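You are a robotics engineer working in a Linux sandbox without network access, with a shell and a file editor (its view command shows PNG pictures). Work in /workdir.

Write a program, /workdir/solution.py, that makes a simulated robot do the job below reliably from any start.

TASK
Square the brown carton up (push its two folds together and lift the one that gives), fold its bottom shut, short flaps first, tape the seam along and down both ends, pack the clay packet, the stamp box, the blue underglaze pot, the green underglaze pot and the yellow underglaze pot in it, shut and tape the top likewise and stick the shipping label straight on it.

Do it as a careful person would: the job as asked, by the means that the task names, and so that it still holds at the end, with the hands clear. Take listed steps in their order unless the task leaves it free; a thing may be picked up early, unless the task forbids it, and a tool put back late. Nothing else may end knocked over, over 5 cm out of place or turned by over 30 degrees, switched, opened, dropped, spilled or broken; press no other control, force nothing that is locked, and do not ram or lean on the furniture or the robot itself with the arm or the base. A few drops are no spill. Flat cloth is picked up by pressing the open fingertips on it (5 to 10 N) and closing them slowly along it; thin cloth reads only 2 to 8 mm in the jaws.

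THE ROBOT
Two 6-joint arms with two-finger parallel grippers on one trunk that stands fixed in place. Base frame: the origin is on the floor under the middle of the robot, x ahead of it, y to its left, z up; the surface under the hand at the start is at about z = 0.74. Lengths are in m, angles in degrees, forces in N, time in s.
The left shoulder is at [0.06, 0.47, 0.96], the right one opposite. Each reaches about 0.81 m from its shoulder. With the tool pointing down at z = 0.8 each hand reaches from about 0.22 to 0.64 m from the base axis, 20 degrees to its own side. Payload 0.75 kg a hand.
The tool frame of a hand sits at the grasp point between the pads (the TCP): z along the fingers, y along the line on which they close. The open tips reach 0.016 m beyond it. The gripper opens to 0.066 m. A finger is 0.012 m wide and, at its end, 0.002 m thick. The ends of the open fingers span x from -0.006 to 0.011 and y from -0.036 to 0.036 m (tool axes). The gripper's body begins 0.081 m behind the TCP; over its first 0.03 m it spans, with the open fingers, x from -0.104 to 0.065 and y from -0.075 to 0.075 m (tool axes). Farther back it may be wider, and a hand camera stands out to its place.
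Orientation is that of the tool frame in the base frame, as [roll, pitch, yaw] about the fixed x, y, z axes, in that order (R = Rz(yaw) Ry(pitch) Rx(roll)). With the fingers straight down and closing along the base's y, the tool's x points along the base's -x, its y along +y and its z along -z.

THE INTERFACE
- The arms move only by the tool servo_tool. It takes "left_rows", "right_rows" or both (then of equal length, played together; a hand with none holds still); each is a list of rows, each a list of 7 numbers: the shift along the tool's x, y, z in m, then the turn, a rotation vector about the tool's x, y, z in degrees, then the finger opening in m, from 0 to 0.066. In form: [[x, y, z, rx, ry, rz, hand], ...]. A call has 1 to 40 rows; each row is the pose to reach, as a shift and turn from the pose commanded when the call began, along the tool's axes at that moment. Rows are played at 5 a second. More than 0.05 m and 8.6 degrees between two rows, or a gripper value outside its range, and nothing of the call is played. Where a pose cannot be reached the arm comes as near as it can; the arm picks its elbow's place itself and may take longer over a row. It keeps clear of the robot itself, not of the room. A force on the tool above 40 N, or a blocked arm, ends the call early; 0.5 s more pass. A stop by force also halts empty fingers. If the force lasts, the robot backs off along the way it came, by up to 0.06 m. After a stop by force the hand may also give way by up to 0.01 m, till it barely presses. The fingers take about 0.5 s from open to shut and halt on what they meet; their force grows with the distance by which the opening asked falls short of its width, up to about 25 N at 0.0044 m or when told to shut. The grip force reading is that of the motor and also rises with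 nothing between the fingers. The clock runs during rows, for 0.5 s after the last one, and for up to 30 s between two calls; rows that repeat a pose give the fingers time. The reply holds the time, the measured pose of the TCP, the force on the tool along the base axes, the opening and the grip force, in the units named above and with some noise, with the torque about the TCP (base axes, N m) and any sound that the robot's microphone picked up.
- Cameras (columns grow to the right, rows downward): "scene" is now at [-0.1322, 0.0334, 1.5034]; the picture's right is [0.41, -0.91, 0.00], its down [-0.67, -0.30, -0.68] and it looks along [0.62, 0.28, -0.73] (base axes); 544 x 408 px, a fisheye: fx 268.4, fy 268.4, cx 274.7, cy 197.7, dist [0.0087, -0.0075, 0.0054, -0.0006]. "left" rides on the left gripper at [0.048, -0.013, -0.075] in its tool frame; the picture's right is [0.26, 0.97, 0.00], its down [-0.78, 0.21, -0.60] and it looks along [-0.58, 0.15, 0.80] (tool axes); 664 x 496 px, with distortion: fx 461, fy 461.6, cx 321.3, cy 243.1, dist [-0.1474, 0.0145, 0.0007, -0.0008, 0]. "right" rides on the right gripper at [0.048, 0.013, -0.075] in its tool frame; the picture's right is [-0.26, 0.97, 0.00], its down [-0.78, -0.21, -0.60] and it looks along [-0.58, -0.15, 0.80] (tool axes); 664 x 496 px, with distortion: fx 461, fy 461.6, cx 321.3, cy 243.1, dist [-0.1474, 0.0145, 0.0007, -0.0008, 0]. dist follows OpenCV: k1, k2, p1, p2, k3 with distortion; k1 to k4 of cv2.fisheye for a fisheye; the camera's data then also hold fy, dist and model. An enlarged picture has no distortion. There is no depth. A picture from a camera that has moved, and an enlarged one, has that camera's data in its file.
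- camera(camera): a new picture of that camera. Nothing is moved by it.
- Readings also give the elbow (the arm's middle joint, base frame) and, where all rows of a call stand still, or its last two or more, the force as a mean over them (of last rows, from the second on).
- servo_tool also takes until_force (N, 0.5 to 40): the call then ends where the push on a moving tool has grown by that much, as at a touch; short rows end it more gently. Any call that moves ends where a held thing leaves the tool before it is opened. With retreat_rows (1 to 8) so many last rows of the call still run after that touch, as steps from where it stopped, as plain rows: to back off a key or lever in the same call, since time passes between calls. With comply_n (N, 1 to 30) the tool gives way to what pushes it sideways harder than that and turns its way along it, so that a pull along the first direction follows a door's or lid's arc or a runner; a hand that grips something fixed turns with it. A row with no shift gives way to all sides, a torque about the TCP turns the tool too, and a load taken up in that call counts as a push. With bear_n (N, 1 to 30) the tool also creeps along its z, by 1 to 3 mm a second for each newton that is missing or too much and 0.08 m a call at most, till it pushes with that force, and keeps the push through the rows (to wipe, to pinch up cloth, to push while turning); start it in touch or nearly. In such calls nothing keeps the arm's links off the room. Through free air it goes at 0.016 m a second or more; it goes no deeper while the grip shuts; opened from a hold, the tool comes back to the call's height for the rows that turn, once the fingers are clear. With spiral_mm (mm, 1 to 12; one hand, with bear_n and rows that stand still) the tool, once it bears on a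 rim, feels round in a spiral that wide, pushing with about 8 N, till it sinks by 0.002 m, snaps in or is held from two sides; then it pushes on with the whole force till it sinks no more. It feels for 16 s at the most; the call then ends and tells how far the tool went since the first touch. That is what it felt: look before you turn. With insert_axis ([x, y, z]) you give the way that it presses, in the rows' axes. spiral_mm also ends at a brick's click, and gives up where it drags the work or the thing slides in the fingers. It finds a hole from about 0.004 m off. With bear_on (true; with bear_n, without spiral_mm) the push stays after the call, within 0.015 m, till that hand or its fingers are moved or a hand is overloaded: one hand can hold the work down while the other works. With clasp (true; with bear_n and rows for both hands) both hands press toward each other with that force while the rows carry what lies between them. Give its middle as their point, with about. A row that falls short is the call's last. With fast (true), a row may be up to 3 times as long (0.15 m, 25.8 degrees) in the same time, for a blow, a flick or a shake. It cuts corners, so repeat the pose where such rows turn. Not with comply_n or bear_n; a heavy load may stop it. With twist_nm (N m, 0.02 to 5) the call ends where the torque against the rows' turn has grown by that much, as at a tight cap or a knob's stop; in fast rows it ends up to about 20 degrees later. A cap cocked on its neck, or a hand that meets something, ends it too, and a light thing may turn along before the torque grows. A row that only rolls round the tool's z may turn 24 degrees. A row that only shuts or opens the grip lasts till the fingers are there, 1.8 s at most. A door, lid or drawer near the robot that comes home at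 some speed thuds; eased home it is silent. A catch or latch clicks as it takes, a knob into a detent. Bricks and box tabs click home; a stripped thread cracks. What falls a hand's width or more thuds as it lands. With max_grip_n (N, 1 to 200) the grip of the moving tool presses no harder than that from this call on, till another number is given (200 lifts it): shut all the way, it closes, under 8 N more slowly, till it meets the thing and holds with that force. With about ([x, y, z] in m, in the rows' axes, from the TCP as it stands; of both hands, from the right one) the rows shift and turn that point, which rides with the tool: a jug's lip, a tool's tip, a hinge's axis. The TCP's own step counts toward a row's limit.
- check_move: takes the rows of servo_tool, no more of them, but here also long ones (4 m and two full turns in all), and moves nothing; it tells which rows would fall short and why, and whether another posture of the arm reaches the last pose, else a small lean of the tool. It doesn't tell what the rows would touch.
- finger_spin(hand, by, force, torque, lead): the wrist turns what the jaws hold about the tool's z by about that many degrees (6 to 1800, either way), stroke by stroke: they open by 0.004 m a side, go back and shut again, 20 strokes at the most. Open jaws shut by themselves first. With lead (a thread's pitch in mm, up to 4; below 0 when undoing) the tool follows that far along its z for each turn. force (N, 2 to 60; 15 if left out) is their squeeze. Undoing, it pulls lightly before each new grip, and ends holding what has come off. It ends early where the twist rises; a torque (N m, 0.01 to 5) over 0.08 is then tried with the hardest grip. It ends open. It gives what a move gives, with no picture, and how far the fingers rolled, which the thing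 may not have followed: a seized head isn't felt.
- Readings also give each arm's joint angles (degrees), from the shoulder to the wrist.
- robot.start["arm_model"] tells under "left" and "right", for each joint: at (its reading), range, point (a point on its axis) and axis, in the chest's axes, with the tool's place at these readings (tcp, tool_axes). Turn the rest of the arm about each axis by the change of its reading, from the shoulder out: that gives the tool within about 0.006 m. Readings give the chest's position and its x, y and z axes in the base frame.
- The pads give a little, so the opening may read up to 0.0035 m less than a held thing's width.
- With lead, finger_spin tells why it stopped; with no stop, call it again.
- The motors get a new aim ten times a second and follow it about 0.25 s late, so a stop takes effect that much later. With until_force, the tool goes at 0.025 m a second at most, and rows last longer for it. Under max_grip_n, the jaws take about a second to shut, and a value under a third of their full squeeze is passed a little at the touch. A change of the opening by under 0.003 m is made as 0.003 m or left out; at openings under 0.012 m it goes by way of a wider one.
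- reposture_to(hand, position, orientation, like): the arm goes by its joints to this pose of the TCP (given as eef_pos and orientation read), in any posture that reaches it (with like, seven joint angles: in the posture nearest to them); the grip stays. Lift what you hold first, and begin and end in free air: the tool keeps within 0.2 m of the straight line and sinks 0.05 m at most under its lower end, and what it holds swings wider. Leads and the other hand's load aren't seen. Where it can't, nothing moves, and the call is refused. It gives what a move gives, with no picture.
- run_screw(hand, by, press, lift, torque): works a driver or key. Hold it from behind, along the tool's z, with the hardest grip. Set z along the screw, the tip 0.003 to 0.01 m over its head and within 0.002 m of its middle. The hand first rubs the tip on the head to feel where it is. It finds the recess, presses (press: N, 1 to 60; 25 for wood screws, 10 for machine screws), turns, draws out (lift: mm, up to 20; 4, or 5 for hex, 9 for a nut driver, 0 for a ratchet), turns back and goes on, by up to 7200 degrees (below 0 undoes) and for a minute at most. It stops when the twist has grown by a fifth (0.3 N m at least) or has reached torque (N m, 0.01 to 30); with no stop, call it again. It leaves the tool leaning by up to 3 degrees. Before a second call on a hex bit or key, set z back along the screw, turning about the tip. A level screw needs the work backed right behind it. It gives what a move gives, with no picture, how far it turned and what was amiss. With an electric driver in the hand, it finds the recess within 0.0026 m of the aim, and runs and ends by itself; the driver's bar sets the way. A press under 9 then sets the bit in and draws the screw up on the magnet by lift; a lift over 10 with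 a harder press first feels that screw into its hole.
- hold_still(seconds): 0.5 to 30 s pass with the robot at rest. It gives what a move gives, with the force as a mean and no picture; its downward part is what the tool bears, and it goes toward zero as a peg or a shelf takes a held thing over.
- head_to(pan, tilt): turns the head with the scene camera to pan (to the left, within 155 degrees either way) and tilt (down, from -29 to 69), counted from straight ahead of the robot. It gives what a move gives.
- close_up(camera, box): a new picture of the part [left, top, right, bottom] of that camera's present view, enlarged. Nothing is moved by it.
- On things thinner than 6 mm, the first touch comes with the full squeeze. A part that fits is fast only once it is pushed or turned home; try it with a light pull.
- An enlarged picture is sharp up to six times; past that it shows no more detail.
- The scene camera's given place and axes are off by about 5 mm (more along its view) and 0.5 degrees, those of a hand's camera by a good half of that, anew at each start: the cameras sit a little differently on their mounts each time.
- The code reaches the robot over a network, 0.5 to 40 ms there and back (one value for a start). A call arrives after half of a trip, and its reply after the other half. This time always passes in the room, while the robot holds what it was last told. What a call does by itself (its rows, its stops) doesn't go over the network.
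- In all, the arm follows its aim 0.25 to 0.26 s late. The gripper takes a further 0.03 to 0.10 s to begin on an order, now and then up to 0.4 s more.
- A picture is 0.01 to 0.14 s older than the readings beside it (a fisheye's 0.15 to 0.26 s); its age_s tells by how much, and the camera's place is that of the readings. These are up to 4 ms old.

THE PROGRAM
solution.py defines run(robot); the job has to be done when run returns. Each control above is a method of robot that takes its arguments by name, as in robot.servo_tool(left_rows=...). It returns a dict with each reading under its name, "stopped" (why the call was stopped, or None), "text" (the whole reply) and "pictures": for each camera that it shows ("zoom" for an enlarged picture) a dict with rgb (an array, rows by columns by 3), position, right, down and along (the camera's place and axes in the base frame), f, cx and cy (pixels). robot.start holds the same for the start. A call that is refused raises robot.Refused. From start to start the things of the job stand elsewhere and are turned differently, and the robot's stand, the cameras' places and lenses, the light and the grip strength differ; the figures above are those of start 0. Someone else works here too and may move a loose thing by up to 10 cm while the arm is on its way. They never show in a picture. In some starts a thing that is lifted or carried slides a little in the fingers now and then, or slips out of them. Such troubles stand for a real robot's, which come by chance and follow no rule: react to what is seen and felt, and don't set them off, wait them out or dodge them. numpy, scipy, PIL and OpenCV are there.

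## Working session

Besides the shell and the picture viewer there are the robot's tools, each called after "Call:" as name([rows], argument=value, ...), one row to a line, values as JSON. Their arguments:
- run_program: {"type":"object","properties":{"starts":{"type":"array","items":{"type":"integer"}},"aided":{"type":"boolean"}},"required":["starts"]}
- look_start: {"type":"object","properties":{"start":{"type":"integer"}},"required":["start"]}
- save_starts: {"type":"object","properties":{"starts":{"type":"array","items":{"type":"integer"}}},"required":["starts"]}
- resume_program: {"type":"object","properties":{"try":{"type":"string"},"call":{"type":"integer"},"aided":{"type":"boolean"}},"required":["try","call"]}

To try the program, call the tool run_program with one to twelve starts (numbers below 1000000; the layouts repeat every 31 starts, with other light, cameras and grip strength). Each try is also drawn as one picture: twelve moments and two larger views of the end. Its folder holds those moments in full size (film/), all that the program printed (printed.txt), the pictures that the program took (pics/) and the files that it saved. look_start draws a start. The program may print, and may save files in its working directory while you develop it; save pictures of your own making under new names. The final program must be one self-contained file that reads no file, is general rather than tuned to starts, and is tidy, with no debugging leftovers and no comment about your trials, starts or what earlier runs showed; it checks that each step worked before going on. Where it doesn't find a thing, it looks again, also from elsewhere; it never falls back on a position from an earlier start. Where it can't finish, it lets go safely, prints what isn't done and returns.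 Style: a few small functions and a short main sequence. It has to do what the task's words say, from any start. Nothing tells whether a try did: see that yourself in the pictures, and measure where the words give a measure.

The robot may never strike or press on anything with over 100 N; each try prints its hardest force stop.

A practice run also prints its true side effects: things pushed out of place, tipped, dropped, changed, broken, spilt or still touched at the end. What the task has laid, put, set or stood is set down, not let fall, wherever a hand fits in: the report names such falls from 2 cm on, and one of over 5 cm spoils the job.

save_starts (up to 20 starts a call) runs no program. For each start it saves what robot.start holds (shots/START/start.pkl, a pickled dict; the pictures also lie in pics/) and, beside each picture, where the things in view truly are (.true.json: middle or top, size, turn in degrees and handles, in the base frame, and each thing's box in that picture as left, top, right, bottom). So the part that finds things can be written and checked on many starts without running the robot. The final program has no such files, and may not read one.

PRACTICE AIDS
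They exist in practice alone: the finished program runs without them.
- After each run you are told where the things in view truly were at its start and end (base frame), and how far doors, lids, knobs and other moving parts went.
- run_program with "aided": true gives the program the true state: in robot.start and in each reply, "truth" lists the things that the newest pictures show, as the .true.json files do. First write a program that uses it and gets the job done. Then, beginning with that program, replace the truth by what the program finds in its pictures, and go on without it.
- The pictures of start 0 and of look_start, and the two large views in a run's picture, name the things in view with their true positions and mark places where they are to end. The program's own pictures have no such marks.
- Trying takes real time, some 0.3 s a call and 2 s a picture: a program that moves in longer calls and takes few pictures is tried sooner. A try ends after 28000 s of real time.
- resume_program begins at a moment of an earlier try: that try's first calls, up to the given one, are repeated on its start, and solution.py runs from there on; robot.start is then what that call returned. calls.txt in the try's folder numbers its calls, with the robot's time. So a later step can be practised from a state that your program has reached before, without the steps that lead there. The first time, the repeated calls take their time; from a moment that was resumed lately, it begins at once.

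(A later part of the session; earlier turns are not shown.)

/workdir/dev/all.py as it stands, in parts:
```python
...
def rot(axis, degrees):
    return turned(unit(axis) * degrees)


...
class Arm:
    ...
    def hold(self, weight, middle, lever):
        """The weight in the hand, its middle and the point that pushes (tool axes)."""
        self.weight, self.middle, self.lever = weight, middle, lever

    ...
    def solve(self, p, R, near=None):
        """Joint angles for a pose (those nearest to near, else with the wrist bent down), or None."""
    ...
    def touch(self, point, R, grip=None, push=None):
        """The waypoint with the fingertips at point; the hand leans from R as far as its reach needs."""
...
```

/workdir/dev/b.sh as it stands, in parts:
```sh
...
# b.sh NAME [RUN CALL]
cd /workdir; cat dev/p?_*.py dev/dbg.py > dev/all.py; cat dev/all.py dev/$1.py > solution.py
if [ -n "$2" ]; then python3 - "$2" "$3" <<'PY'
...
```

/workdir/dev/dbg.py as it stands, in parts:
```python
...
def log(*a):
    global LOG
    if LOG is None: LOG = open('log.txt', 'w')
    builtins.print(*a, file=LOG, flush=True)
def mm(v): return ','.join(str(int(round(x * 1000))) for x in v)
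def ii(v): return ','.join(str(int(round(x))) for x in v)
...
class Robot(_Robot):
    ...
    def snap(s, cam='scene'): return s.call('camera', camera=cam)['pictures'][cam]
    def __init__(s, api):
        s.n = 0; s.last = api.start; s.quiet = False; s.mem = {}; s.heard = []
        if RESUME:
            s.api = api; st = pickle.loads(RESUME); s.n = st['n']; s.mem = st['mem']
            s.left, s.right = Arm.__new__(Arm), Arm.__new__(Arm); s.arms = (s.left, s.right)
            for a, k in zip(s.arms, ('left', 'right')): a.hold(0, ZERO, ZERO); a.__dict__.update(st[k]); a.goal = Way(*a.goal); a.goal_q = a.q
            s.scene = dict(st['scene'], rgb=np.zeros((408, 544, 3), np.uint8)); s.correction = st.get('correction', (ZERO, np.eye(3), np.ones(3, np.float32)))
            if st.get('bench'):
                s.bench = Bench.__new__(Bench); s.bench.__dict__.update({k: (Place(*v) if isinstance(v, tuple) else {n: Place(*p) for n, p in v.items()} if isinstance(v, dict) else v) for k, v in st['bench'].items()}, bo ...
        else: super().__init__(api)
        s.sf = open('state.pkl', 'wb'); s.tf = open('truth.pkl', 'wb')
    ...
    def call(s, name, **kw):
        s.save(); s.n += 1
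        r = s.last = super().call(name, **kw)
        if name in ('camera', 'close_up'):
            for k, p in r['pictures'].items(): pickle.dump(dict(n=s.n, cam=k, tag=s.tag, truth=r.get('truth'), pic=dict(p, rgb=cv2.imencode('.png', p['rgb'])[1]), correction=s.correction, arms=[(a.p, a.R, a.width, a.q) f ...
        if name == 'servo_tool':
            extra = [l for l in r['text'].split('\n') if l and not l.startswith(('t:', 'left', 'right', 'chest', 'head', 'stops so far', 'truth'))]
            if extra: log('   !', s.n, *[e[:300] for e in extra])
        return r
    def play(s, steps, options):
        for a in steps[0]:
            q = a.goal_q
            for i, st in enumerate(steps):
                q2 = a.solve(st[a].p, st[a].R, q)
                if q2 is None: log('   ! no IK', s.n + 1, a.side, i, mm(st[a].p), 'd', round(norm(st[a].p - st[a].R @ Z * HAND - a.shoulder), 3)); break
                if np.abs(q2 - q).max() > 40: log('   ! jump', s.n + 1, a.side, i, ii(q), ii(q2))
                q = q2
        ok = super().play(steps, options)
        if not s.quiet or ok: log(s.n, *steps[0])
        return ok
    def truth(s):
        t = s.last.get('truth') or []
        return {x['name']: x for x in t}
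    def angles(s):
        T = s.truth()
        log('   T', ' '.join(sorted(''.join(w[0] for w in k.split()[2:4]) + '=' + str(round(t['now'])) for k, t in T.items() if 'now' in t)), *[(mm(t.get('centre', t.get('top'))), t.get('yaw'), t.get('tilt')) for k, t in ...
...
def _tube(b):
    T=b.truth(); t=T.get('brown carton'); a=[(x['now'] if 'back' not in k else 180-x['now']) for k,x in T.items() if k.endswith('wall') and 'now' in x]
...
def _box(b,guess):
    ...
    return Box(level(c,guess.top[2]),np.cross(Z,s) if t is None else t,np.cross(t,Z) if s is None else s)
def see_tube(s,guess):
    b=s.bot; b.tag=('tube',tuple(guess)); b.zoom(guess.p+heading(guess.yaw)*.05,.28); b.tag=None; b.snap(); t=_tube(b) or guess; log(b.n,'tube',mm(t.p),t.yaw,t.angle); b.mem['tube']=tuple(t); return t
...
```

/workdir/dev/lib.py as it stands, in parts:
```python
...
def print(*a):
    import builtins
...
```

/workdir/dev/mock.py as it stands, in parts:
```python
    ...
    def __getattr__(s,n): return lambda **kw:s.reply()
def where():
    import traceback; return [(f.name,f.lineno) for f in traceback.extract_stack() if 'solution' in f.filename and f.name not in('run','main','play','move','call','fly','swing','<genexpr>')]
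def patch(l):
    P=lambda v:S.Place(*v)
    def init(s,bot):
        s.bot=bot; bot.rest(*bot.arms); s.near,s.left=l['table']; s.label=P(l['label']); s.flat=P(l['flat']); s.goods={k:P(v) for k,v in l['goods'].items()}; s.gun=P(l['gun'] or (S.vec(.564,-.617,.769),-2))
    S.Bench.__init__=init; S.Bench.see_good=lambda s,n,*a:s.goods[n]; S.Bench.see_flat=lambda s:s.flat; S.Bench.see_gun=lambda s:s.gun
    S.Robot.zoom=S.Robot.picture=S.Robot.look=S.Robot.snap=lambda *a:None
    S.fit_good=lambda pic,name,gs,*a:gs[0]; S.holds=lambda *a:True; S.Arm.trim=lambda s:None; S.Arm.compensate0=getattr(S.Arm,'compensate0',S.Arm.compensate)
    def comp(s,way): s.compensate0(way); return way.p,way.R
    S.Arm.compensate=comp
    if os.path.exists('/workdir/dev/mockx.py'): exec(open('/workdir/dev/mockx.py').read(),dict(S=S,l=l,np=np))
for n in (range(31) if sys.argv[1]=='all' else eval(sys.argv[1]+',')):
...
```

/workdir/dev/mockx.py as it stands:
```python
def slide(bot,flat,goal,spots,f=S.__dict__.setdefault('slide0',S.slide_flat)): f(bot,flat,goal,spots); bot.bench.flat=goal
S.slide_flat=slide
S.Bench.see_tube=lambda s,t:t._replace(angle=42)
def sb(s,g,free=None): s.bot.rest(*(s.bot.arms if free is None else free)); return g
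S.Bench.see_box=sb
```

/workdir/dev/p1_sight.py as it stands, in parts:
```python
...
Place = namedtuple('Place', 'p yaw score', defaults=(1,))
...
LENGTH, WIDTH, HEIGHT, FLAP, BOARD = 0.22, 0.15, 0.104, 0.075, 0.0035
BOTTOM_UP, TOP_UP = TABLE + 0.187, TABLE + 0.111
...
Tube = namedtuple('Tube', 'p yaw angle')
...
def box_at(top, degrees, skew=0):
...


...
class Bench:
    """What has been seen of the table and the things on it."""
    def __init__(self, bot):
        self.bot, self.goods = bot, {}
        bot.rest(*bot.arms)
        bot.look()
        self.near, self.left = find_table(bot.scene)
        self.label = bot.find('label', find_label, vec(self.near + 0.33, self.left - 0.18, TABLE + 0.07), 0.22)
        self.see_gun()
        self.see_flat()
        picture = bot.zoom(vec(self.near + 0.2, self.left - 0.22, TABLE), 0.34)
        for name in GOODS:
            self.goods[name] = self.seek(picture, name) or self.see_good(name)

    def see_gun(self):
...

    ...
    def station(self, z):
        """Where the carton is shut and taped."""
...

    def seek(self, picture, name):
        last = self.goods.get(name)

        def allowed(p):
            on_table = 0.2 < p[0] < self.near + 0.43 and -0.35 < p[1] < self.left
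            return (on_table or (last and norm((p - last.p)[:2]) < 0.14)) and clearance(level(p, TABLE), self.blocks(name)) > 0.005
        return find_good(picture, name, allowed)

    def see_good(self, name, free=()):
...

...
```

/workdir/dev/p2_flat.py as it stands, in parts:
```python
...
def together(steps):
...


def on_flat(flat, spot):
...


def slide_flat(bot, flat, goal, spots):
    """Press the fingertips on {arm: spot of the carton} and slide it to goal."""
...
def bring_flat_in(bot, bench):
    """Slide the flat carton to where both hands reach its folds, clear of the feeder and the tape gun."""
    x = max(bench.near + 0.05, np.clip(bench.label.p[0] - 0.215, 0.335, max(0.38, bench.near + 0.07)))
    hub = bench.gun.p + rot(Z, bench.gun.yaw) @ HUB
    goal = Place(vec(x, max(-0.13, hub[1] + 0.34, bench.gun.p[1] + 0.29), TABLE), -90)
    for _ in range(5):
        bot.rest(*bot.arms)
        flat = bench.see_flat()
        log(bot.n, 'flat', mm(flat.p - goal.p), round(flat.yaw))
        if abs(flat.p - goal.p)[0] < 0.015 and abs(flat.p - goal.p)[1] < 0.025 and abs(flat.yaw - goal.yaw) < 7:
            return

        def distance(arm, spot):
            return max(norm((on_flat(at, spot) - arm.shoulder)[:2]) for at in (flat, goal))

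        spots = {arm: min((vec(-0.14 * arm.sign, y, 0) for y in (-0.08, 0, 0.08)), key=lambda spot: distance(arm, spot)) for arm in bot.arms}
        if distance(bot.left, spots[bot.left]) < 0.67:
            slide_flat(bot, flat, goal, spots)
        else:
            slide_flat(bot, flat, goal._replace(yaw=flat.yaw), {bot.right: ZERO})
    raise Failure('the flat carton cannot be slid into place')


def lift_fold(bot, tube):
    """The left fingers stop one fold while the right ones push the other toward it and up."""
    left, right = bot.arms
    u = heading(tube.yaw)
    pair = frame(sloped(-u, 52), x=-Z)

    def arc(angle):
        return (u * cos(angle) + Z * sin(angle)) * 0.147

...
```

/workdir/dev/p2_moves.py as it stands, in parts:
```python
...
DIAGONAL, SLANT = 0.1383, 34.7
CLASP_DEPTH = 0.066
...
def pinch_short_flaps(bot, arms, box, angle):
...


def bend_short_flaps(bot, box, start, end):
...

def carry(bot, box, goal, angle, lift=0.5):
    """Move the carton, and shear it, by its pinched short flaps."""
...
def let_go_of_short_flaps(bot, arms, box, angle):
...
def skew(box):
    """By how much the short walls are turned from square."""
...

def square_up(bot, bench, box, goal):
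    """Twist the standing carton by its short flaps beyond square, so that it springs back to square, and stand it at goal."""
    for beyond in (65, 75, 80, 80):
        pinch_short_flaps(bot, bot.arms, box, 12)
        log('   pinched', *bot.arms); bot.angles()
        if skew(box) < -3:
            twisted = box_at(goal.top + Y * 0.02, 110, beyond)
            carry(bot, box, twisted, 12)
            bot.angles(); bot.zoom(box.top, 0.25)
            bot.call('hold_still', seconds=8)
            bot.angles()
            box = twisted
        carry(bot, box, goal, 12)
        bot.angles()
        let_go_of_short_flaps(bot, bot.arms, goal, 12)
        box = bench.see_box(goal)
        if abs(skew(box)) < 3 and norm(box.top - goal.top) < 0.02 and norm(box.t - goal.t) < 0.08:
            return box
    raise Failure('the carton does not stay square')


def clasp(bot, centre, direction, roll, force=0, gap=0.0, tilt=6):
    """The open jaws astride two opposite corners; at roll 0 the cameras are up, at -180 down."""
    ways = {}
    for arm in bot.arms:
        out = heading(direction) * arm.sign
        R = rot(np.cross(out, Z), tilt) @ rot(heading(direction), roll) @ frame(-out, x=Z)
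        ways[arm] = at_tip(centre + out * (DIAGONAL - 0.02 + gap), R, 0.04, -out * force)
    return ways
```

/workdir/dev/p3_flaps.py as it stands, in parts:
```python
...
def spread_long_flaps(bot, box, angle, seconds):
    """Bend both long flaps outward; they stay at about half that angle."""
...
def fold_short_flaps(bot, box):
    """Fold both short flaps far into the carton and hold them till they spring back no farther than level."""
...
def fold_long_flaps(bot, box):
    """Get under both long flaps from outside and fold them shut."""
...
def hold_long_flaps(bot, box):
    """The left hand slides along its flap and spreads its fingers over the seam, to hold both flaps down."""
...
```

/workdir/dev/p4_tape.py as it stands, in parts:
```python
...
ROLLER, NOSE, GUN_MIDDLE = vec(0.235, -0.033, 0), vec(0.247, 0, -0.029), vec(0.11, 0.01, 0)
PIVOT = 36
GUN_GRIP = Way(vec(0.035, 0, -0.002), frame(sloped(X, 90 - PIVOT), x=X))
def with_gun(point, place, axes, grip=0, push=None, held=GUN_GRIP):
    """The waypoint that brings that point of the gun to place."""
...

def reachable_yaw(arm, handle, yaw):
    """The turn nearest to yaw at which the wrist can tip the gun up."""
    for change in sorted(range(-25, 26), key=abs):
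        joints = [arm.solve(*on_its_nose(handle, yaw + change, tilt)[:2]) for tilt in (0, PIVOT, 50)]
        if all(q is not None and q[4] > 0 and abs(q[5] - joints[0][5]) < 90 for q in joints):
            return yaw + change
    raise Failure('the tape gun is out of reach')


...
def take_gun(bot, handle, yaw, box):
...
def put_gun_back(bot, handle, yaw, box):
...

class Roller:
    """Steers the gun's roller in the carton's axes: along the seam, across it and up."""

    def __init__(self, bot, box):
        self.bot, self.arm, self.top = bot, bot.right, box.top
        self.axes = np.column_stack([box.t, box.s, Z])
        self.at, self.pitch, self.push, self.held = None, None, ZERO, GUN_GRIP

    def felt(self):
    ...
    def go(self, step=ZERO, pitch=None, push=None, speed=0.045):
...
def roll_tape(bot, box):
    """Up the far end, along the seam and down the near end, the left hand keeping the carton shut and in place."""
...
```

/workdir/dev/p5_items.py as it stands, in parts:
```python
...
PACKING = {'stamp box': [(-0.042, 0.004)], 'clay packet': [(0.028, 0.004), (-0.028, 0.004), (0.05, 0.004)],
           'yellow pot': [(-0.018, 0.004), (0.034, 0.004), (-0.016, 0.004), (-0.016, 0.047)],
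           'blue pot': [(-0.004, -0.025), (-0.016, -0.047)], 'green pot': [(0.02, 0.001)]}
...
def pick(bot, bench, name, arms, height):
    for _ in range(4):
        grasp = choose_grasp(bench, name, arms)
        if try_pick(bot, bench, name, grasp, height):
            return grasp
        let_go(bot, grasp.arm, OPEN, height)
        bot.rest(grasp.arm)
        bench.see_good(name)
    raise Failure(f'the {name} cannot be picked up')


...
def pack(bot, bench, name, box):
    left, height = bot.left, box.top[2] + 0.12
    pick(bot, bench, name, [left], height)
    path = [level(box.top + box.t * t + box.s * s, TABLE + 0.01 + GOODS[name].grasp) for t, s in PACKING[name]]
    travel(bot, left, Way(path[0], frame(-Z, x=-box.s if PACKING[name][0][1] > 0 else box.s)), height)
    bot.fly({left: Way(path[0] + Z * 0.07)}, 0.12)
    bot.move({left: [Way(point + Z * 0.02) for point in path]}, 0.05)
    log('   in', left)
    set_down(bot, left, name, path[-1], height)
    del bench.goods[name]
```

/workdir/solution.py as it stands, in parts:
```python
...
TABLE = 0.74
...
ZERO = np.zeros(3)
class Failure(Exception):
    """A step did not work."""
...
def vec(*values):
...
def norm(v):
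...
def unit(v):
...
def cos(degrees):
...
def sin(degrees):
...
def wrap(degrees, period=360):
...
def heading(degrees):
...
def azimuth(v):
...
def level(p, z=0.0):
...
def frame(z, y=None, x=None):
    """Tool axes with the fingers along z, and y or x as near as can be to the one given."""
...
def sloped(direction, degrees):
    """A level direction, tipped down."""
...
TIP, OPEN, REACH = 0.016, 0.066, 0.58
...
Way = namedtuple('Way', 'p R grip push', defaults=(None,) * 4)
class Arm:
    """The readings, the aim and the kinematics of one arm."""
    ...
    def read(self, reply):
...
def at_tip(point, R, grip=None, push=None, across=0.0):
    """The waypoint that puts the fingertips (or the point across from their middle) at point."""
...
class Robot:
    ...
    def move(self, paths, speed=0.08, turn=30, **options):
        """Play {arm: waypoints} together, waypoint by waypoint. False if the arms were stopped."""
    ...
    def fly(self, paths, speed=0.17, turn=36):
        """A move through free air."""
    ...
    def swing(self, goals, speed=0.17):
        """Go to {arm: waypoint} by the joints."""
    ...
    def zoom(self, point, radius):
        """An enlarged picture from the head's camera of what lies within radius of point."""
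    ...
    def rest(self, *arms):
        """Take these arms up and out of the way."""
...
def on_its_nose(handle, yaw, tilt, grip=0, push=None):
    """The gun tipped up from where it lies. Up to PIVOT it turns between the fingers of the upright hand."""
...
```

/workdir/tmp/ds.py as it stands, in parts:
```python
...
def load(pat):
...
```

View /workdir/tmp/m.png

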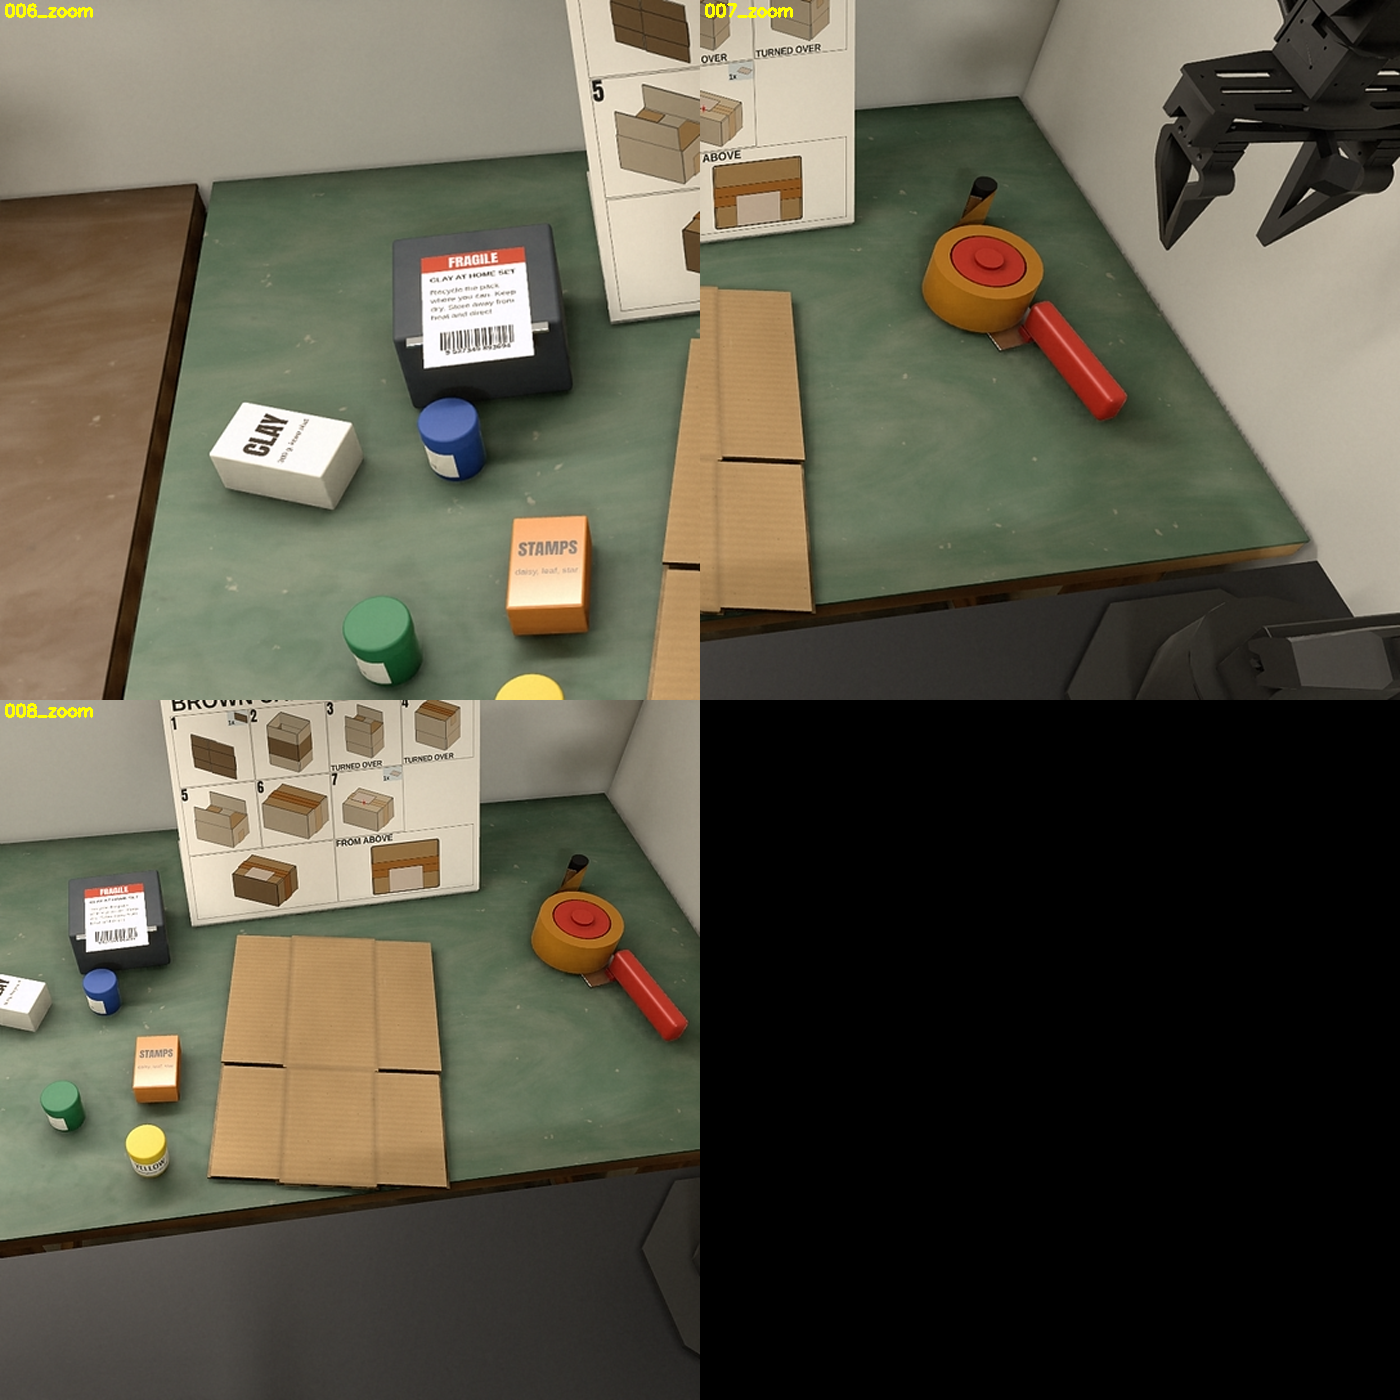

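```bash
cd /workdir; python3 - <<'E'
import re
s=open('dev/p2_flat.py').read()
a=s.index("        def distance(arm, spot):"); b=s.index("    raise Failure('the flat carton cannot")
s=s[:a]+'''        def effort(arm, spot):
            points = [on_flat(at, spot) for at in (flat, goal)]
            return max(norm((p - arm.shoulder)[:2]) + (p[0] < bench.near + 0.02) for p in points)

        spots = {arm: min((vec(-x * arm.sign, y, 0) for x, y in product((0.14, 0.1), (-0.08, 0, 0.08))), key=lambda spot: effort(arm, spot))
                 for arm in bot.arms}
        if max(effort(*choice) for choice in spots.items()) < 0.67:
            slide_flat(bot, flat, goal, spots)
        else:
            slide_flat(bot, flat, goal._replace(yaw=flat.yaw), {bot.right: ZERO})
'''+s[b:]
s=s[:s.index("def lift_fold")]+'''def wall(tube, angle, radius=WIDTH):
    """From the foot of the right wall up along it."""
    return (heading(tube.yaw) * cos(angle) + Z * sin(angle)) * radius


def stopping(tube, fold, slope, push=ZERO):
    """The shut left fingers against the left fold."""
    u = heading(tube.yaw)
    return at_tip(fold, frame(sloped(u, slope), x=np.cross(u, Z)), 0, push)


def lift_fold(bot, tube):
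    """The left fingers stop one fold while the right ones push the other toward it and up."""
    left, right = bot.arms
    u = heading(tube.yaw)
    pair = frame(sloped(-u, 54), x=-Z)

    def ways(fold, other, slope, push=0, down=0):
        along = unit(other - fold)
        return {left: stopping(tube, fold, slope, along * push - Z * max(down, push / 8)),
                right: at_tip(other - pair @ X * 0.008, pair, 0.05, -along * push - Z * down)}

    def felt():
        return left.tip(), right.tip() + pair @ X * 0.008

    fold, other = tube.p - u * 0.113, tube.p + u * 0.263
    bot.swing(ways(fold - u * 0.02 + Z * 0.12, other + u * 0.03 + Z * 0.12, 65))
    bot.fly(ways(fold - u * 0.02 + Z * 0.025, other + u * 0.03 + Z * 0.025, 65), 0.1)
    bot.move(ways(fold - u * 0.02 + Z * 0.002, other + u * 0.03 - Z * 0.006, 65, 0, 4), 0.04)
    log('   down', left, right)
    fold, other = (level(p, tip[2]) for p, tip in zip((fold, other), felt()))
    bot.move(ways(fold, other, 65, 9, 3), 0.04)
    log('   touch', left, right); bot.angles()
    fold, other = (p + u * ((tip - p) @ u) for p, tip in zip((fold, other), felt()))
    bot.move(ways(fold, other, 65, 19, 3), 0.04)
    log('   push', left, right); bot.angles()
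    foot = other - wall(tube, 0, 0.147)
    bot.move(together([ways(fold, foot + wall(tube, angle, 0.147), slope, push) for angle, slope, push in ((5, 65, 19), (11, 65, 17), (23, 62, 11))]), 0.05)
    log('   up', left, right); bot.angles()
    bot.move(together([ways(fold, foot + wall(tube, angle, 0.147), slope, push) for angle, slope, push in ((43, 58, 7), (60, 53, 5), (76, 47, 4))]), 0.06)
    bot.angles()
    bot.call('hold_still', seconds=2)
    bot.fly(ways(fold - u * 0.03 + Z * 0.005, foot + wall(tube, 60, 0.19), 50), 0.08)
    bot.fly({arm: Way(arm.goal.p + Z * 0.12 - u * 0.03 * arm.sign) for arm in bot.arms})


def overfold(bot, tube, seconds):
    """Take the lifted fold between the right jaws and press the carton over as far as it goes; it springs back to square."""
    left, right = bot.arms
    u = heading(tube.yaw)
    fold, foot = tube.p - u * 0.113 + Z * 0.004, tube.p + u * LENGTH / 2 + Z * BOARD

    def astride(angle, push=ZERO, back=0):
        R = frame(sloped(-u, max(42, angle / 2)), x=np.cross(u, Z))
        tip = foot + wall(tube, angle, 0.122) + wall(tube, angle - 90, BOARD) - R @ Z * back
        return at_tip(tip, R, 0.045, push, across=-0.0225 * np.sign(R[2, 1]))

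    start = min(tube.angle, 85) - 12
    bot.swing({left: stopping(tube, fold - u * 0.025 + Z * 0.13, 46), right: astride(start, back=0.13)})
    bot.fly({left: stopping(tube, fold - u * 0.025 + Z * 0.02, 46), right: astride(start, back=0.03)}, 0.1)
    bot.move({left: [stopping(tube, fold - u * 0.02, 46, -Z * 3), stopping(tube, fold, 46, -Z * 3)], right: astride(start)}, 0.04)
    log('   astride', left, right); bot.angles()
    bot.move({right: [astride(angle, wall(tube, angle + 90, 1.5)) for angle in np.arange(start + 10, 80, 10)] + [astride(88, -u * 2 - Z * 4)]}, 0.06)
    log('   88', left, right); bot.angles(); bot.zoom(tube.p + Z * .1, .22)
    bot.fly({left: [Way(left.goal.p - u * 0.04 + Z * 0.005, push=ZERO), Way(left.goal.p - u * 0.14 + Z * 0.12)]})
    bot.angles()
    bot.move({right: [astride(angle, -u - Z * force) for angle, force in ((100, 5), (112, 4), (124, 4), (135, 4), (135, 14))]}, 0.06)
    log('   135', right); bot.angles()
    bot.call('hold_still', seconds=seconds)
    bot.angles()
    bot.move({right: [astride(angle, -Z * force) for angle, force in ((132, 2), (120, 1), (108, 0.5), (96, 0))] + [astride(88, back=0.02), astride(85, back=0.1)]}, 0.07)


def open_carton(bot, bench):
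    """Lift the fold, and fold the carton over till it stays square by itself."""
    for attempt in range(7):
        if not bench.tube or bench.tube.angle < 20:
            bring_flat_in(bot, bench)
            bench.tube = Tube(bench.flat.p - heading(bench.flat.yaw) * WIDTH / 2, bench.flat.yaw, 30)
            lift_fold(bot, bench.tube)
        else:
            overfold(bot, bench.tube, 4 + 2 * attempt)
        if bench.see_tube().angle > 85:
            return
    raise Failure('the carton does not open')


def stand_up(bot, bench):
    """Pinch the upper bottom flap and tip the carton over its far end, so that it stands bottom up at the station."""
    right, tube, goal, depth = bot.right, bench.tube, bench.station(BOTTOM_UP), WIDTH + 0.005

    def way(edge, yaw, tilt, slope, grip=0, out=ZERO):
        ahead = heading(yaw + 90)
        hinge = edge - sloped(ahead, tilt) * 0.187 + sloped(ahead, tilt - 90) * depth
        return Way(hinge - sloped(ahead, slope) * 0.05 + out, frame(sloped(ahead, slope), x=heading(yaw)), grip)

    ahead, yaw = heading(tube.yaw + 90), azimuth(-goal.t)
    start, end = tube.p + ahead * 0.131, level(goal.top - goal.s * depth / 2, TABLE)
    before = way(start, tube.yaw, 0, 25, OPEN, -sloped(ahead, 25) * 0.06 - Z * 0.035)
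    bot.swing({right: before._replace(p=before.p + Z * 0.1)})
    bot.fly({right: before}, 0.1)
    bot.move({right: [way(start, tube.yaw, 0, 25, grip, -Z * down) for grip, down in ((OPEN, 0.018), (0.04, 0.01), (0.02, 0), (0, 0), (0, 0), (0, 0), (0, 0))]}, 0.05)
    log('   pinch', right); bot.angles()
    bot.move({right: [way(start, tube.yaw, 15, 40), way((start + end) / 2, (tube.yaw + yaw) / 2, 24, 52), way(end, yaw + 2, 26, 52), way(end, yaw, 27, 52)]})
    bot.angles()
    bot.move({right: [way(end, yaw, tilt, slope, 0, -Z * down) for tilt, slope, down in
                      ((35, 54, 0.007), (45, 58, 0.009), (60, 62, 0.009), (75, 63, 0.006), (90, 64, 0))]})
    bot.move({right: [Way(grip=0.04), Way()]})
    bot.fly({right: Way(right.goal.p - right.goal.R @ Z * 0.09)})
    bench.box = goal
'''
open('dev/p2_flat.py','w').write(s)

s=open('dev/p2_moves.py').read()
a=s.index("def square_up"); b=s.index("def clasp")
s=s[:a]+'''def near_to(box, goal):
    return norm(box.top - goal.top) < 0.02 and abs(wrap(azimuth(box.t) - azimuth(goal.t))) < 5


def bring_to(bot, bench, goal):
    """Stand the open carton at goal."""
    for _ in range(4):
        if near_to(bench.see_box(), goal):
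            return
        pinch_short_flaps(bot, bot.arms, bench.box, 0)
        carry(bot, bench.box, goal, 0, 0.5 if bench.goods else 2)
        let_go_of_short_flaps(bot, bot.arms, goal, 0)
        bench.box = goal
    raise Failure('the carton cannot be moved into place')


'''+s[b:]+'''

def turn_over(bot, bench):
    """Clasp the carton by two corners, lift it, roll it over and set it on its bottom."""
    box = bench.see_box()
    centre, direction = box.top - Z * CLASP_DEPTH, azimuth(box.t) - SLANT
    air = vec(max(0.38, bench.near + 0.06), -0.04, 0.99)
    end = level(air, TABLE + CLASP_DEPTH + 0.008)
    bot.swing(clasp(bot, centre + Z * 0.08, direction, 12, 0, 0.07))
    bot.fly(clasp(bot, centre, direction, 12, 0, 0.05))
    bot.move(clasp(bot, centre, direction, 12, 15), 0.04)
    log('   clasp', *bot.arms); bot.angles()
    bot.move(together([clasp(bot, *pose, 15) for pose in ((centre + Z * 0.04, direction, 12), (air, 100, 12), (air, 100, -78), (air, 100, -168), (end + Z * 0.03, 100, -168))]))
    log('   turned', *bot.arms); bot.angles()
    bot.move(clasp(bot, end, 100, -168, 15), 0.04)
    log('   set', *bot.arms); bot.angles()
    bot.fly(together([clasp(bot, end, 100, -168), clasp(bot, end + Z * 0.01, 100, -168, 0, 0.05), clasp(bot, end + Z * 0.12, 100, -168, 0, 0.07, 30)]), 0.1)
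    bench.box = box_at(level(air, TOP_UP), 75)
'''
open('dev/p2_moves.py','w').write(s)

open('dev/p3_flaps.py','a').write('''

def flare(bot, bench):
    """Take the open carton to where the left hand reaches into it, and bend its flaps out of the way."""
    box, goal = bench.see_box(), bench.packing_place()
    pinch_short_flaps(bot, bot.arms, box, 0)
    carry(bot, box, goal, 0)
    bend_short_flaps(bot, goal, 0, 85)
    bot.call('hold_still', seconds=5)
    bend_short_flaps(bot, goal, 85, 50)
    let_go_of_short_flaps(bot, bot.arms, goal, 50)
    bench.box = goal
    spread_long_flaps(bot, bench.see_box(), 104, 5)


def bring_back(bot, bench):
    """Raise the short flaps again and take the full carton to the station."""
    box, goal = bench.see_box(), bench.station(TOP_UP)
    pinch_short_flaps(bot, bot.arms, box, 50)
    bend_short_flaps(bot, box, 50, 0)
    carry(bot, box, goal, 0, 2)
    let_go_of_short_flaps(bot, bot.arms, goal, 0)
    bench.box = goal


def shut(bot, bench):
    """Fold the short flaps, then the long ones, which the left hand goes on holding."""
    fold_short_flaps(bot, bench.box)
    fold_long_flaps(bot, bench.see_box())
    hold_long_flaps(bot, bench.see_box(free=()))
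''')
open('dev/p4_tape.py','a').write('''

def tape(bot, bench):
    gun = bench.see_gun()
    yaw = reachable_yaw(bot.right, gun.p, gun.yaw)
    take_gun(bot, gun.p, yaw, bench.box)
    bench.see_box(free=())
    box = bench.box._replace(top=bench.box.top + Z * BOARD)
    roll_tape(bot, box)
    put_gun_back(bot, gun.p, yaw, box)
''')
s=open('dev/p5_items.py').read()
s=s.replace("    pick(bot, bench, name, [left], height)\n","    bench.see_good(name)\n    pick(bot, bench, name, [left], height)\n")
s+='''

def pack_all(bot, bench):
    pinch_short_flaps(bot, [bot.right], bench.see_box(), 50)
    for name in PACKING:
        pack(bot, bench, name, bench.see_box(free=()))
    let_go_of_short_flaps(bot, [bot.right], bench.box, 50)
'''
open('dev/p5_items.py','w').write(s)
s=open('dev/p1_sight.py').read()
s=s.replace("        self.bot, self.goods = bot, {}\n","        self.bot, self.goods, self.tube, self.box = bot, {}, None, None\n")
s=s.replace("    def seek(self","    def packing_place(self):\n        x = max(0.36, self.near + 0.05)\n        return box_at(vec(x, 0.06 + (x - 0.36) / 2, TOP_UP), 90)\n\n    def seek(self")
open('dev/p1_sight.py','w').write(s)

s=open('dev/dbg.py').read()
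s=s.replace("{k: (Place(*v) if isinstance(v, tuple) else {n: Place(*p) for n, p in v.items()} if isinstance(v, dict) else v) for k, v in st['bench'].items()}, bot=s)",
 "dict(tube=None, box=None)); s.bench.__dict__.update({k: ({'tube': Tube, 'box': Box}.get(k, Place)(*v) if isinstance(v, tuple) else {n: Place(*p) for n, p in v.items()} if isinstance(v, dict) else v) for k, v in st['bench'].items()}, bot=s)")
s=s[:s.index("def see_tube(s,guess)")]+'''def see_tube(s):
    b=s.bot; guess=s.tube; b.rest(*b.arms); b.tag=('tube',tuple(guess)); b.zoom(guess.p+heading(guess.yaw)*.05,.28); b.tag=None; b.snap(); t=s.tube=_tube(b) or guess; log(b.n,'tube',mm(t.p),t.yaw,t.angle); return t
def see_box(s,free=None):
    b=s.bot; guess=s.box; b.rest(*(b.arms if free is None else free)); b.tag=('box',tuple(guess)); b.zoom(guess.top-Z*.05,.24); b.tag=None; b.snap(); x=s.box=_box(b,guess)
    log(b.n,'box',mm(x.top),round(azimuth(x.t)),'skew',round(skew(x)),flapstr(b)); return x
def flapstr(b): return ' '.join(sorted(''.join(w[0] for w in k.split()[2:4])+'='+str(round(t['now'])) for k,t in b.truth().items() if 'now' in t and 'wall' not in k and abs(t['now'])>2))
if not hasattr(Bench,'see_tube'): Bench.see_tube=see_tube
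if not hasattr(Bench,'see_box'): Bench.see_box=see_box
'''
open('dev/dbg.py','w').write(s)
open('dev/mockx.py','w').write('''def slide(bot,flat,goal,spots,f=S.__dict__.setdefault('slide0',S.slide_flat)): f(bot,flat,goal,spots); bot.bench.flat=goal
S.slide_flat=slide
def st(s):
    s.bot.rest(*s.bot.arms); s.k=getattr(s,'k',0)+1; s.tube=s.tube._replace(angle=32 if s.k==1 else 89); return s.tube
S.Bench.see_tube=st; S.Bench.tube=S.Bench.box=None
def sb(s,free=None): s.bot.rest(*(s.bot.arms if free is None else free)); return s.box
S.Bench.see_box=sb
S.rep=lambda *a:None
S.Roller.straighten=lambda s:None
S.Roller.anchor=lambda s:s.go(S.X*(-.124-s.at[0]),push=S.X*3)
def fe(s,step): s.go(step/S.norm(step)*((.02-s.at[2]) if step[2] else (.125-s.at[0])))
S.Roller.find_edge=fe
S.Roller.bear=lambda s,push:s.go(S.Z*(.012-s.at[2]) if push[2] else S.ZERO,push=push)
''')
open('dev/full.py','w').write('''STEPS=[('clear',clear_the_table),('open',open_carton),('stand',stand_up),('bring',lambda b,B:bring_to(b,B,B.station(BOTTOM_UP))),
 ('spread',lambda b,B:(spread_long_flaps(b,B.box,55,1),B.see_box())),('shut',shut),('tape',tape),('flip',turn_over),('flare',flare),('pack',pack_all),
 ('back',lambda b,B:(bring_back(b,B),bring_to(b,B,B.station(TOP_UP)))),('shut2',shut),('tape2',tape),('label',lambda b,B:B.see_box())]
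def main(b):
    b.quiet=True; B=b.bench=b.bench or Bench(b); names=[n for n,_ in STEPS]
    for n,f in STEPS[names.index(FIRST or b.mem.get('step','clear')):names.index(LAST or names[-1])+1]:
        b.mem['step']=n; log('##',n,b.n); f(b,B)
''')
E
cat > dev/f.sh <<'E'
#!/bin/bash
# f.sh [LAST] [RUNDIR CALL [FIRST]] : build the full sequence
cd /workdir; dev/b.sh full $2 $3; printf "\nFIRST='%s'; LAST='%s'\n" "$4" "${1/-/}" >> solution.py
E
chmod +x dev/f.sh; dev/f.sh; python3 dev/mock.py 0,3,7,10,12,21 | cut -c1-900
```

```text
0 244s FAILURE the tape gun is out of reach [('main', 1493), ('tape', 1179), ('reachable_yaw', 1035)]
3 310s    ! no IK 122 right 1 571,-532,986 d 0.603 FAILURE a pose is out of reach [('main', 1493), ('tape', 1184), ('put_gun_back', 1061), ('swing', 268)]
7 668s    ! wrist right min q5 16 step 31 [('flare', 985), ('bend_short_flaps', 848)]    ! wrist right min q5 16 step 28 [('<lambda>', 1489), ('bring_back', 997), ('bend_short_flaps', 848)]
10 664s    ! wrist right min q5 16 step 31 [('flare', 985), ('bend_short_flaps', 848)]    ! wrist right min q5 16 step 28 [('<lambda>', 1489), ('bring_back', 997), ('bend_short_flaps', 848)]
12 269s    ! no IK 133 right 6 492,-176,1023 d 0.605 FAILURE the tape gun is out of reach [('main', 1493), ('tape', 1179), ('reachable_yaw', 1035)]
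21 338s    ! no IK 135 right 2 515,-676,1020 d 0.603 FAILURE a pose is out of reach [('main', 1493), ('tape', 1184), ('put_gun_back', 1061), ('swing', 268)]
```

```bash
cd /workdir; python3 - <<'E'
import pickle,numpy as np,sys,importlib.util
spec=importlib.util.spec_from_file_location('sol','solution.py'); S=importlib.util.module_from_spec(spec); spec.loader.exec_module(S)
Ls=pickle.load(open('tmp/layouts.pkl','rb')); R=S.Arm('right',pickle.load(open('shots/0/start.pkl','rb')))
for n in range(31):
    l=Ls[n]; g=l['gun']
    if not g: print(n,None); continue
    p,yaw=g[0],g[1]; d=p-R.shoulder; w=S.on_its_nose(p,yaw,0); 
    D=[round(S.norm(w.p-w.R@S.Z*S.HAND-R.shoulder),3) for w in [S.on_its_nose(p,yaw,t) for t in (0,36,50)]]
    try: y=round(S.reachable_yaw(R,p,yaw)-yaw)
    except S.Failure: y=None
    print(n,np.round(l['table'],2),S.mm(p[:2]),'yaw',round(yaw),'bearing',round(S.azimuth(d)),'rel',round(yaw-S.azimuth(d)),D,y)
E
```

```text
0 [0.34 0.34] 510,-542 yaw 6 bearing -9 rel 15 [0.49, 0.559, 0.649] None
1 [0.24 0.34] 412,-479 yaw 14 bearing -1 rel 15 [0.386, 0.459, 0.55] 0
2 [0.29 0.29] 508,-585 yaw 9 bearing -14 rel 23 [0.495, 0.562, 0.65] None
3 [0.24 0.34] 441,-550 yaw 8 bearing -12 rel 20 [0.422, 0.492, 0.582] 0
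4 [0.29 0.34] 437,-525 yaw 9 bearing -8 rel 17 [0.415, 0.486, 0.576] 0
5 [0.24 0.39] 357,-499 yaw -5 bearing -6 rel 0 [0.333, 0.409, 0.502] -14
6 [0.24 0.29] 400,-536 yaw 11 bearing -11 rel 22 [0.379, 0.451, 0.54] 0
7 [0.24 0.39] 396,-438 yaw 0 bearing 5 rel -6 [0.373, 0.447, 0.539] -7
8 [0.24 0.28] 383,-570 yaw 9 bearing -17 rel 26 [0.37, 0.441, 0.529] 0
9 [0.24 0.29] 382,-556 yaw 11 bearing -15 rel 26 [0.365, 0.436, 0.524] 0
10 [0.22 0.34] 357,-493 yaw -15 bearing -4 rel -11 [0.333, 0.408, 0.5] -3
11 [0.24 0.29] 404,-555 yaw -10 bearing -14 rel 3 [0.389, 0.463, 0.555] 9
12 None
13 [0.29 0.39] 485,-535 yaw 22 bearing -9 rel 31 [0.46, 0.525, 0.61] 7
14 [0.24 0.34] 362,-511 yaw -5 bearing -8 rel 3 [0.34, 0.416, 0.508] 11
15 [0.29 0.29] 412,-504 yaw 12 bearing -5 rel 17 [0.388, 0.46, 0.55] 0
16 [0.24 0.24] 387,-623 yaw 8 bearing -25 rel 33 [0.391, 0.458, 0.543] 0
17 [0.24 0.29] 355,-593 yaw 13 bearing -23 rel 36 [0.349, 0.417, 0.501] 0
18 [0.29 0.24] 395,-645 yaw -1 bearing -28 rel 26 [0.41, 0.479, 0.567] 0
19 [0.24 0.34] 434,-568 yaw 14 bearing -15 rel 29 [0.417, 0.485, 0.572] 0
20 [0.22 0.29] 377,-631 yaw 26 bearing -27 rel 53 [0.378, 0.436, 0.51] 0
21 [0.24 0.19] 387,-648 yaw -13 bearing -29 rel 16 [0.406, 0.477, 0.568] 0
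22 [0.24 0.39] 367,-476 yaw -10 bearing -1 rel -9 [0.342, 0.417, 0.509] -5
23 [0.24 0.29] 404,-525 yaw -8 bearing -9 rel 1 [0.383, 0.457, 0.55] 12
24 [0.24 0.39] 404,-512 yaw 11 bearing -7 rel 18 [0.38, 0.452, 0.542] 0
25 [0.29 0.34] 448,-499 yaw -2 bearing -4 rel 2 [0.424, 0.496, 0.589] 10
26 [0.24 0.34] 361,-580 yaw 10 bearing -20 rel 31 [0.351, 0.421, 0.507] 0
27 [0.29 0.34] 434,-521 yaw 9 bearing -8 rel 16 [0.412, 0.483, 0.573] 0
28 [0.24 0.24] 409,-619 yaw 20 bearing -23 rel 43 [0.406, 0.468, 0.548] 0
29 [0.29 0.39] 490,-453 yaw -10 bearing 2 rel -12 [0.465, 0.535, 0.626] None
30 [0.29 0.39] 432,-461 yaw 4 bearing 1 rel 3 [0.407, 0.48, 0.573] 10
```

```bash
cd /workdir; python3 - <<'E'
s=open('dev/p4_tape.py').read()
a=s.index("def reachable_yaw"); b=s.index("class Roller")
s=s[:a]+'''def tipping_place(arm, gun):
    """Where, drawn back and turned as little as can be, the wrist can tip the gun up."""
    for change, back in product(sorted(range(-20, 21), key=abs), np.arange(0, 0.15, 0.02)):
        place = Place(gun.p - heading(gun.yaw) * back, gun.yaw + change)
        ways = [on_its_nose(gun.p, place.yaw, 0), on_its_nose(*place[:2], 0), on_its_nose(*place[:2], PIVOT), raised(place)]
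        joints = [arm.solve(*way[:2]) for way in ways]
        if all(q is not None and q[2] > 32 and q[4] > 0 and abs(q[5] - joints[0][5]) < 90 for q in joints):
            return place
    raise Failure('the tape gun is out of reach')


def raised(place):
    way = on_its_nose(*place[:2], 50)
    return way._replace(p=way.p + Z * 0.08 - heading(place.yaw) * 0.03, push=ZERO)


def gun_aloft(box):
    return with_gun(GUN_GRIP.p, vec(0.4, -0.4, 1.14), rot(Z, azimuth(box.t) + 90) @ rot(Y, 55))


def take_gun(bot, gun, place, box):
    right = bot.right
    way = on_its_nose(gun.p, place.yaw, 0, 0.05)
    bot.swing({right: right.touch(way.p + Z * 0.12, way.R, 0.05)})
    bot.fly({right: way._replace(p=way.p + Z * 0.04)})
    bot.fly({right: way}, 0.06)
    bot.move({right: [Way(grip=0)] * 7}, max_grip_n=12)
    log('   gun grip', right)
    bot.move({right: [on_its_nose(*place[:2], tilt, 0, Z * 2.5) for tilt in (1, 12, 24, PIVOT)]}, 0.06)
    bot.move({right: [Way()] * 4}, max_grip_n=200)
    right.hold(4.5, *(GUN_GRIP.R.T @ (point - GUN_GRIP.p) for point in (GUN_MIDDLE, ROLLER)))
    bot.fly({right: raised(place)}, 0.1)
    bot.swing({right: gun_aloft(box)})


def put_gun_back(bot, gun, place, box):
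    right = bot.right
    bot.fly({right: gun_aloft(box)})
    bot.swing({right: raised(place)})
    bot.move({right: on_its_nose(*place[:2], PIVOT, 0, -Z * 2)}, 0.06)
    right.hold(0, ZERO, ZERO)
    bot.move({right: [on_its_nose(*place[:2], tilt, 0, -Z * 2) for tilt in (PIVOT, PIVOT, PIVOT, 24, 12, 0, 0)]
              + [on_its_nose(gun.p, place.yaw, 0, 0, ZERO)]}, 0.06, max_grip_n=12)
    bot.move({right: [Way(grip=0.05)] * 3}, max_grip_n=200)
    bot.fly({right: right.touch(right.goal.p + Z * 0.12, right.goal.R)})


'''+s[b:]
s=s.replace("""    yaw = reachable_yaw(bot.right, gun.p, gun.yaw)
    take_gun(bot, gun.p, yaw, bench.box)""","""    place = tipping_place(bot.right, gun)
    log('   gun', mm(gun.p), round(gun.yaw), mm(place.p - gun.p), round(place.yaw - gun.yaw))
    take_gun(bot, gun, place, bench.box)""").replace("put_gun_back(bot, gun.p, yaw, box)","put_gun_back(bot, gun, place, box)")
open('dev/p4_tape.py','w').write(s)
s=open('dev/dbg.py').read()
s=s.replace("a.shoulder), 3)); break","a.shoulder), 3), where()); break").replace("def mm(v)","def where():\n    import traceback; return '>'.join(f.name for f in traceback.extract_stack() if 'solution' in f.filename and f.name not in('run','main','play','move','call','where','<lambda>','<genexpr>'))\ndef mm(v)")
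s=s.replace("log('   !', s.n, *[e[:300] for e in extra])","log('   !', s.n, where(), *[e[:300] for e in extra])")
open('dev/dbg.py','w').write(s)
E
dev/f.sh; G='   gun ' python3 dev/mock.py all | sed 's/! wrist right min q5 1[5-9] step [0-9]* [^]]*]//g; s/   gun grip[^|]*|//g' | cut -c1-330
```

```text
0 698s    gun 510,-542,769 6 -60,-6,0 0         ! no IK 264 left 6 348,-16,970 d 0.603 bring_back>let_go_of_short_flaps    gun 510,-542,769 6 -60,-6,0 0 
1 698s    gun 412,-479,769 14 0,0,0 0             gun 412,-479,769 14 0,0,0 0 
2 699s    gun 508,-585,769 9 -59,-9,0 0             gun 508,-585,769 9 -59,-9,0 0 
3 684s    gun 441,-550,769 8 0,0,0 0             gun 441,-550,769 8 0,0,0 0 
4 692s    gun 437,-525,769 9 0,0,0 0             gun 437,-525,769 9 0,0,0 0 
5 675s    gun 357,-499,769 -5 0,0,0 12             gun 357,-499,769 -5 0,0,0 12 
6 676s    gun 400,-536,769 11 0,0,0 0             gun 400,-536,769 11 0,0,0 0 
7 674s    gun 396,-438,769 0 -140,0,0 -5             gun 396,-438,769 0 -140,0,0 -5 
8 676s    gun 383,-570,769 9 0,0,0 0             gun 383,-570,769 9 0,0,0 0 
9 702s    gun 382,-556,769 11 0,0,0 0             gun 382,-556,769 11 0,0,0 0 
10 667s    gun 357,-493,769 -15 -77,21,0 0             gun 357,-493,769 -15 -77,21,0 0 
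11 681s    gun 404,-555,769 -10 0,0,0 8             gun 404,-555,769 -10 0,0,0 8 
12 729s    ! no IK 133 right 6 492,-176,1023 d 0.605 shut>hold_long_flaps>fly    gun 564,-617,769 -2 -140,5,0 0         ! no IK 277 left 6 352,-16,970 d 0.605 bring_back>let_go_of_short_flaps    gun 564,-617,769 -2 -140,5,0 0 
13 673s    gun 485,-535,769 22 -18,-8,0 0             gun 485,-535,769 22 -18,-8,0 0 
14 680s    gun 362,-511,769 -5 0,0,0 10             gun 362,-511,769 -5 0,0,0 10 
15 679s    gun 412,-504,769 12 0,0,0 0             gun 412,-504,769 12 0,0,0 0 
16 679s    gun 387,-623,769 8 0,0,0 0             gun 387,-623,769 8 0,0,0 0 
17 691s    gun 355,-593,769 13 0,0,0 0             gun 355,-593,769 13 0,0,0 0 
18 727s    gun 395,-645,769 -1 0,0,0 0             gun 395,-645,769 -1 0,0,0 0 
19 676s    gun 434,-568,769 14 0,0,0 0             gun 434,-568,769 14 0,0,0 0 
20 698s    gun 377,-631,769 26 0,0,0 0             gun 377,-631,769 26 0,0,0 0 
21 716s    gun 387,-648,769 -13 0,0,0 0             gun 387,-648,769 -13 0,0,0 0 
22 673s    gun 367,-476,769 -10 -118,20,0 -1             gun 367,-476,769 -10 -118,20,0 -1 
23 684s    gun 404,-525,769 -8 0,0,0 10     ! no IK 121 right 4 503,-521,981 d 0.532 tape>take_gun>fly    ! no IK 155 right 0 504,-521,988 d 0.539 tape>put_gun_back            gun 404,-525,769 -8 0,0,0 10     ! no IK 281 right 4 503,-521,981 d 0.532 tape>take_gun>fly    ! no IK 315 right 0 504,-521,988 d 0.539 tape>put_gun_back
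24 672s    gun 404,-512,769 11 0,0,0 0             gun 404,-512,769 11 0,0,0 0 
25 682s    gun 448,-499,769 -2 0,0,0 9             gun 448,-499,769 -2 0,0,0 9 
26 670s    gun 361,-580,769 10 0,0,0 0             gun 361,-580,769 10 0,0,0 0 
27 676s    gun 434,-521,769 9 0,0,0 0             gun 434,-521,769 9 0,0,0 0 
28 697s    gun 409,-619,769 20 0,0,0 0             gun 409,-619,769 20 0,0,0 0 
29 666s    gun 490,-453,769 -10 -39,7,0 0             gun 490,-453,769 -10 -39,7,0 0 
30 670s    gun 432,-461,769 4 0,0,0 9             gun 432,-461,769 4 0,0,0 9 
```

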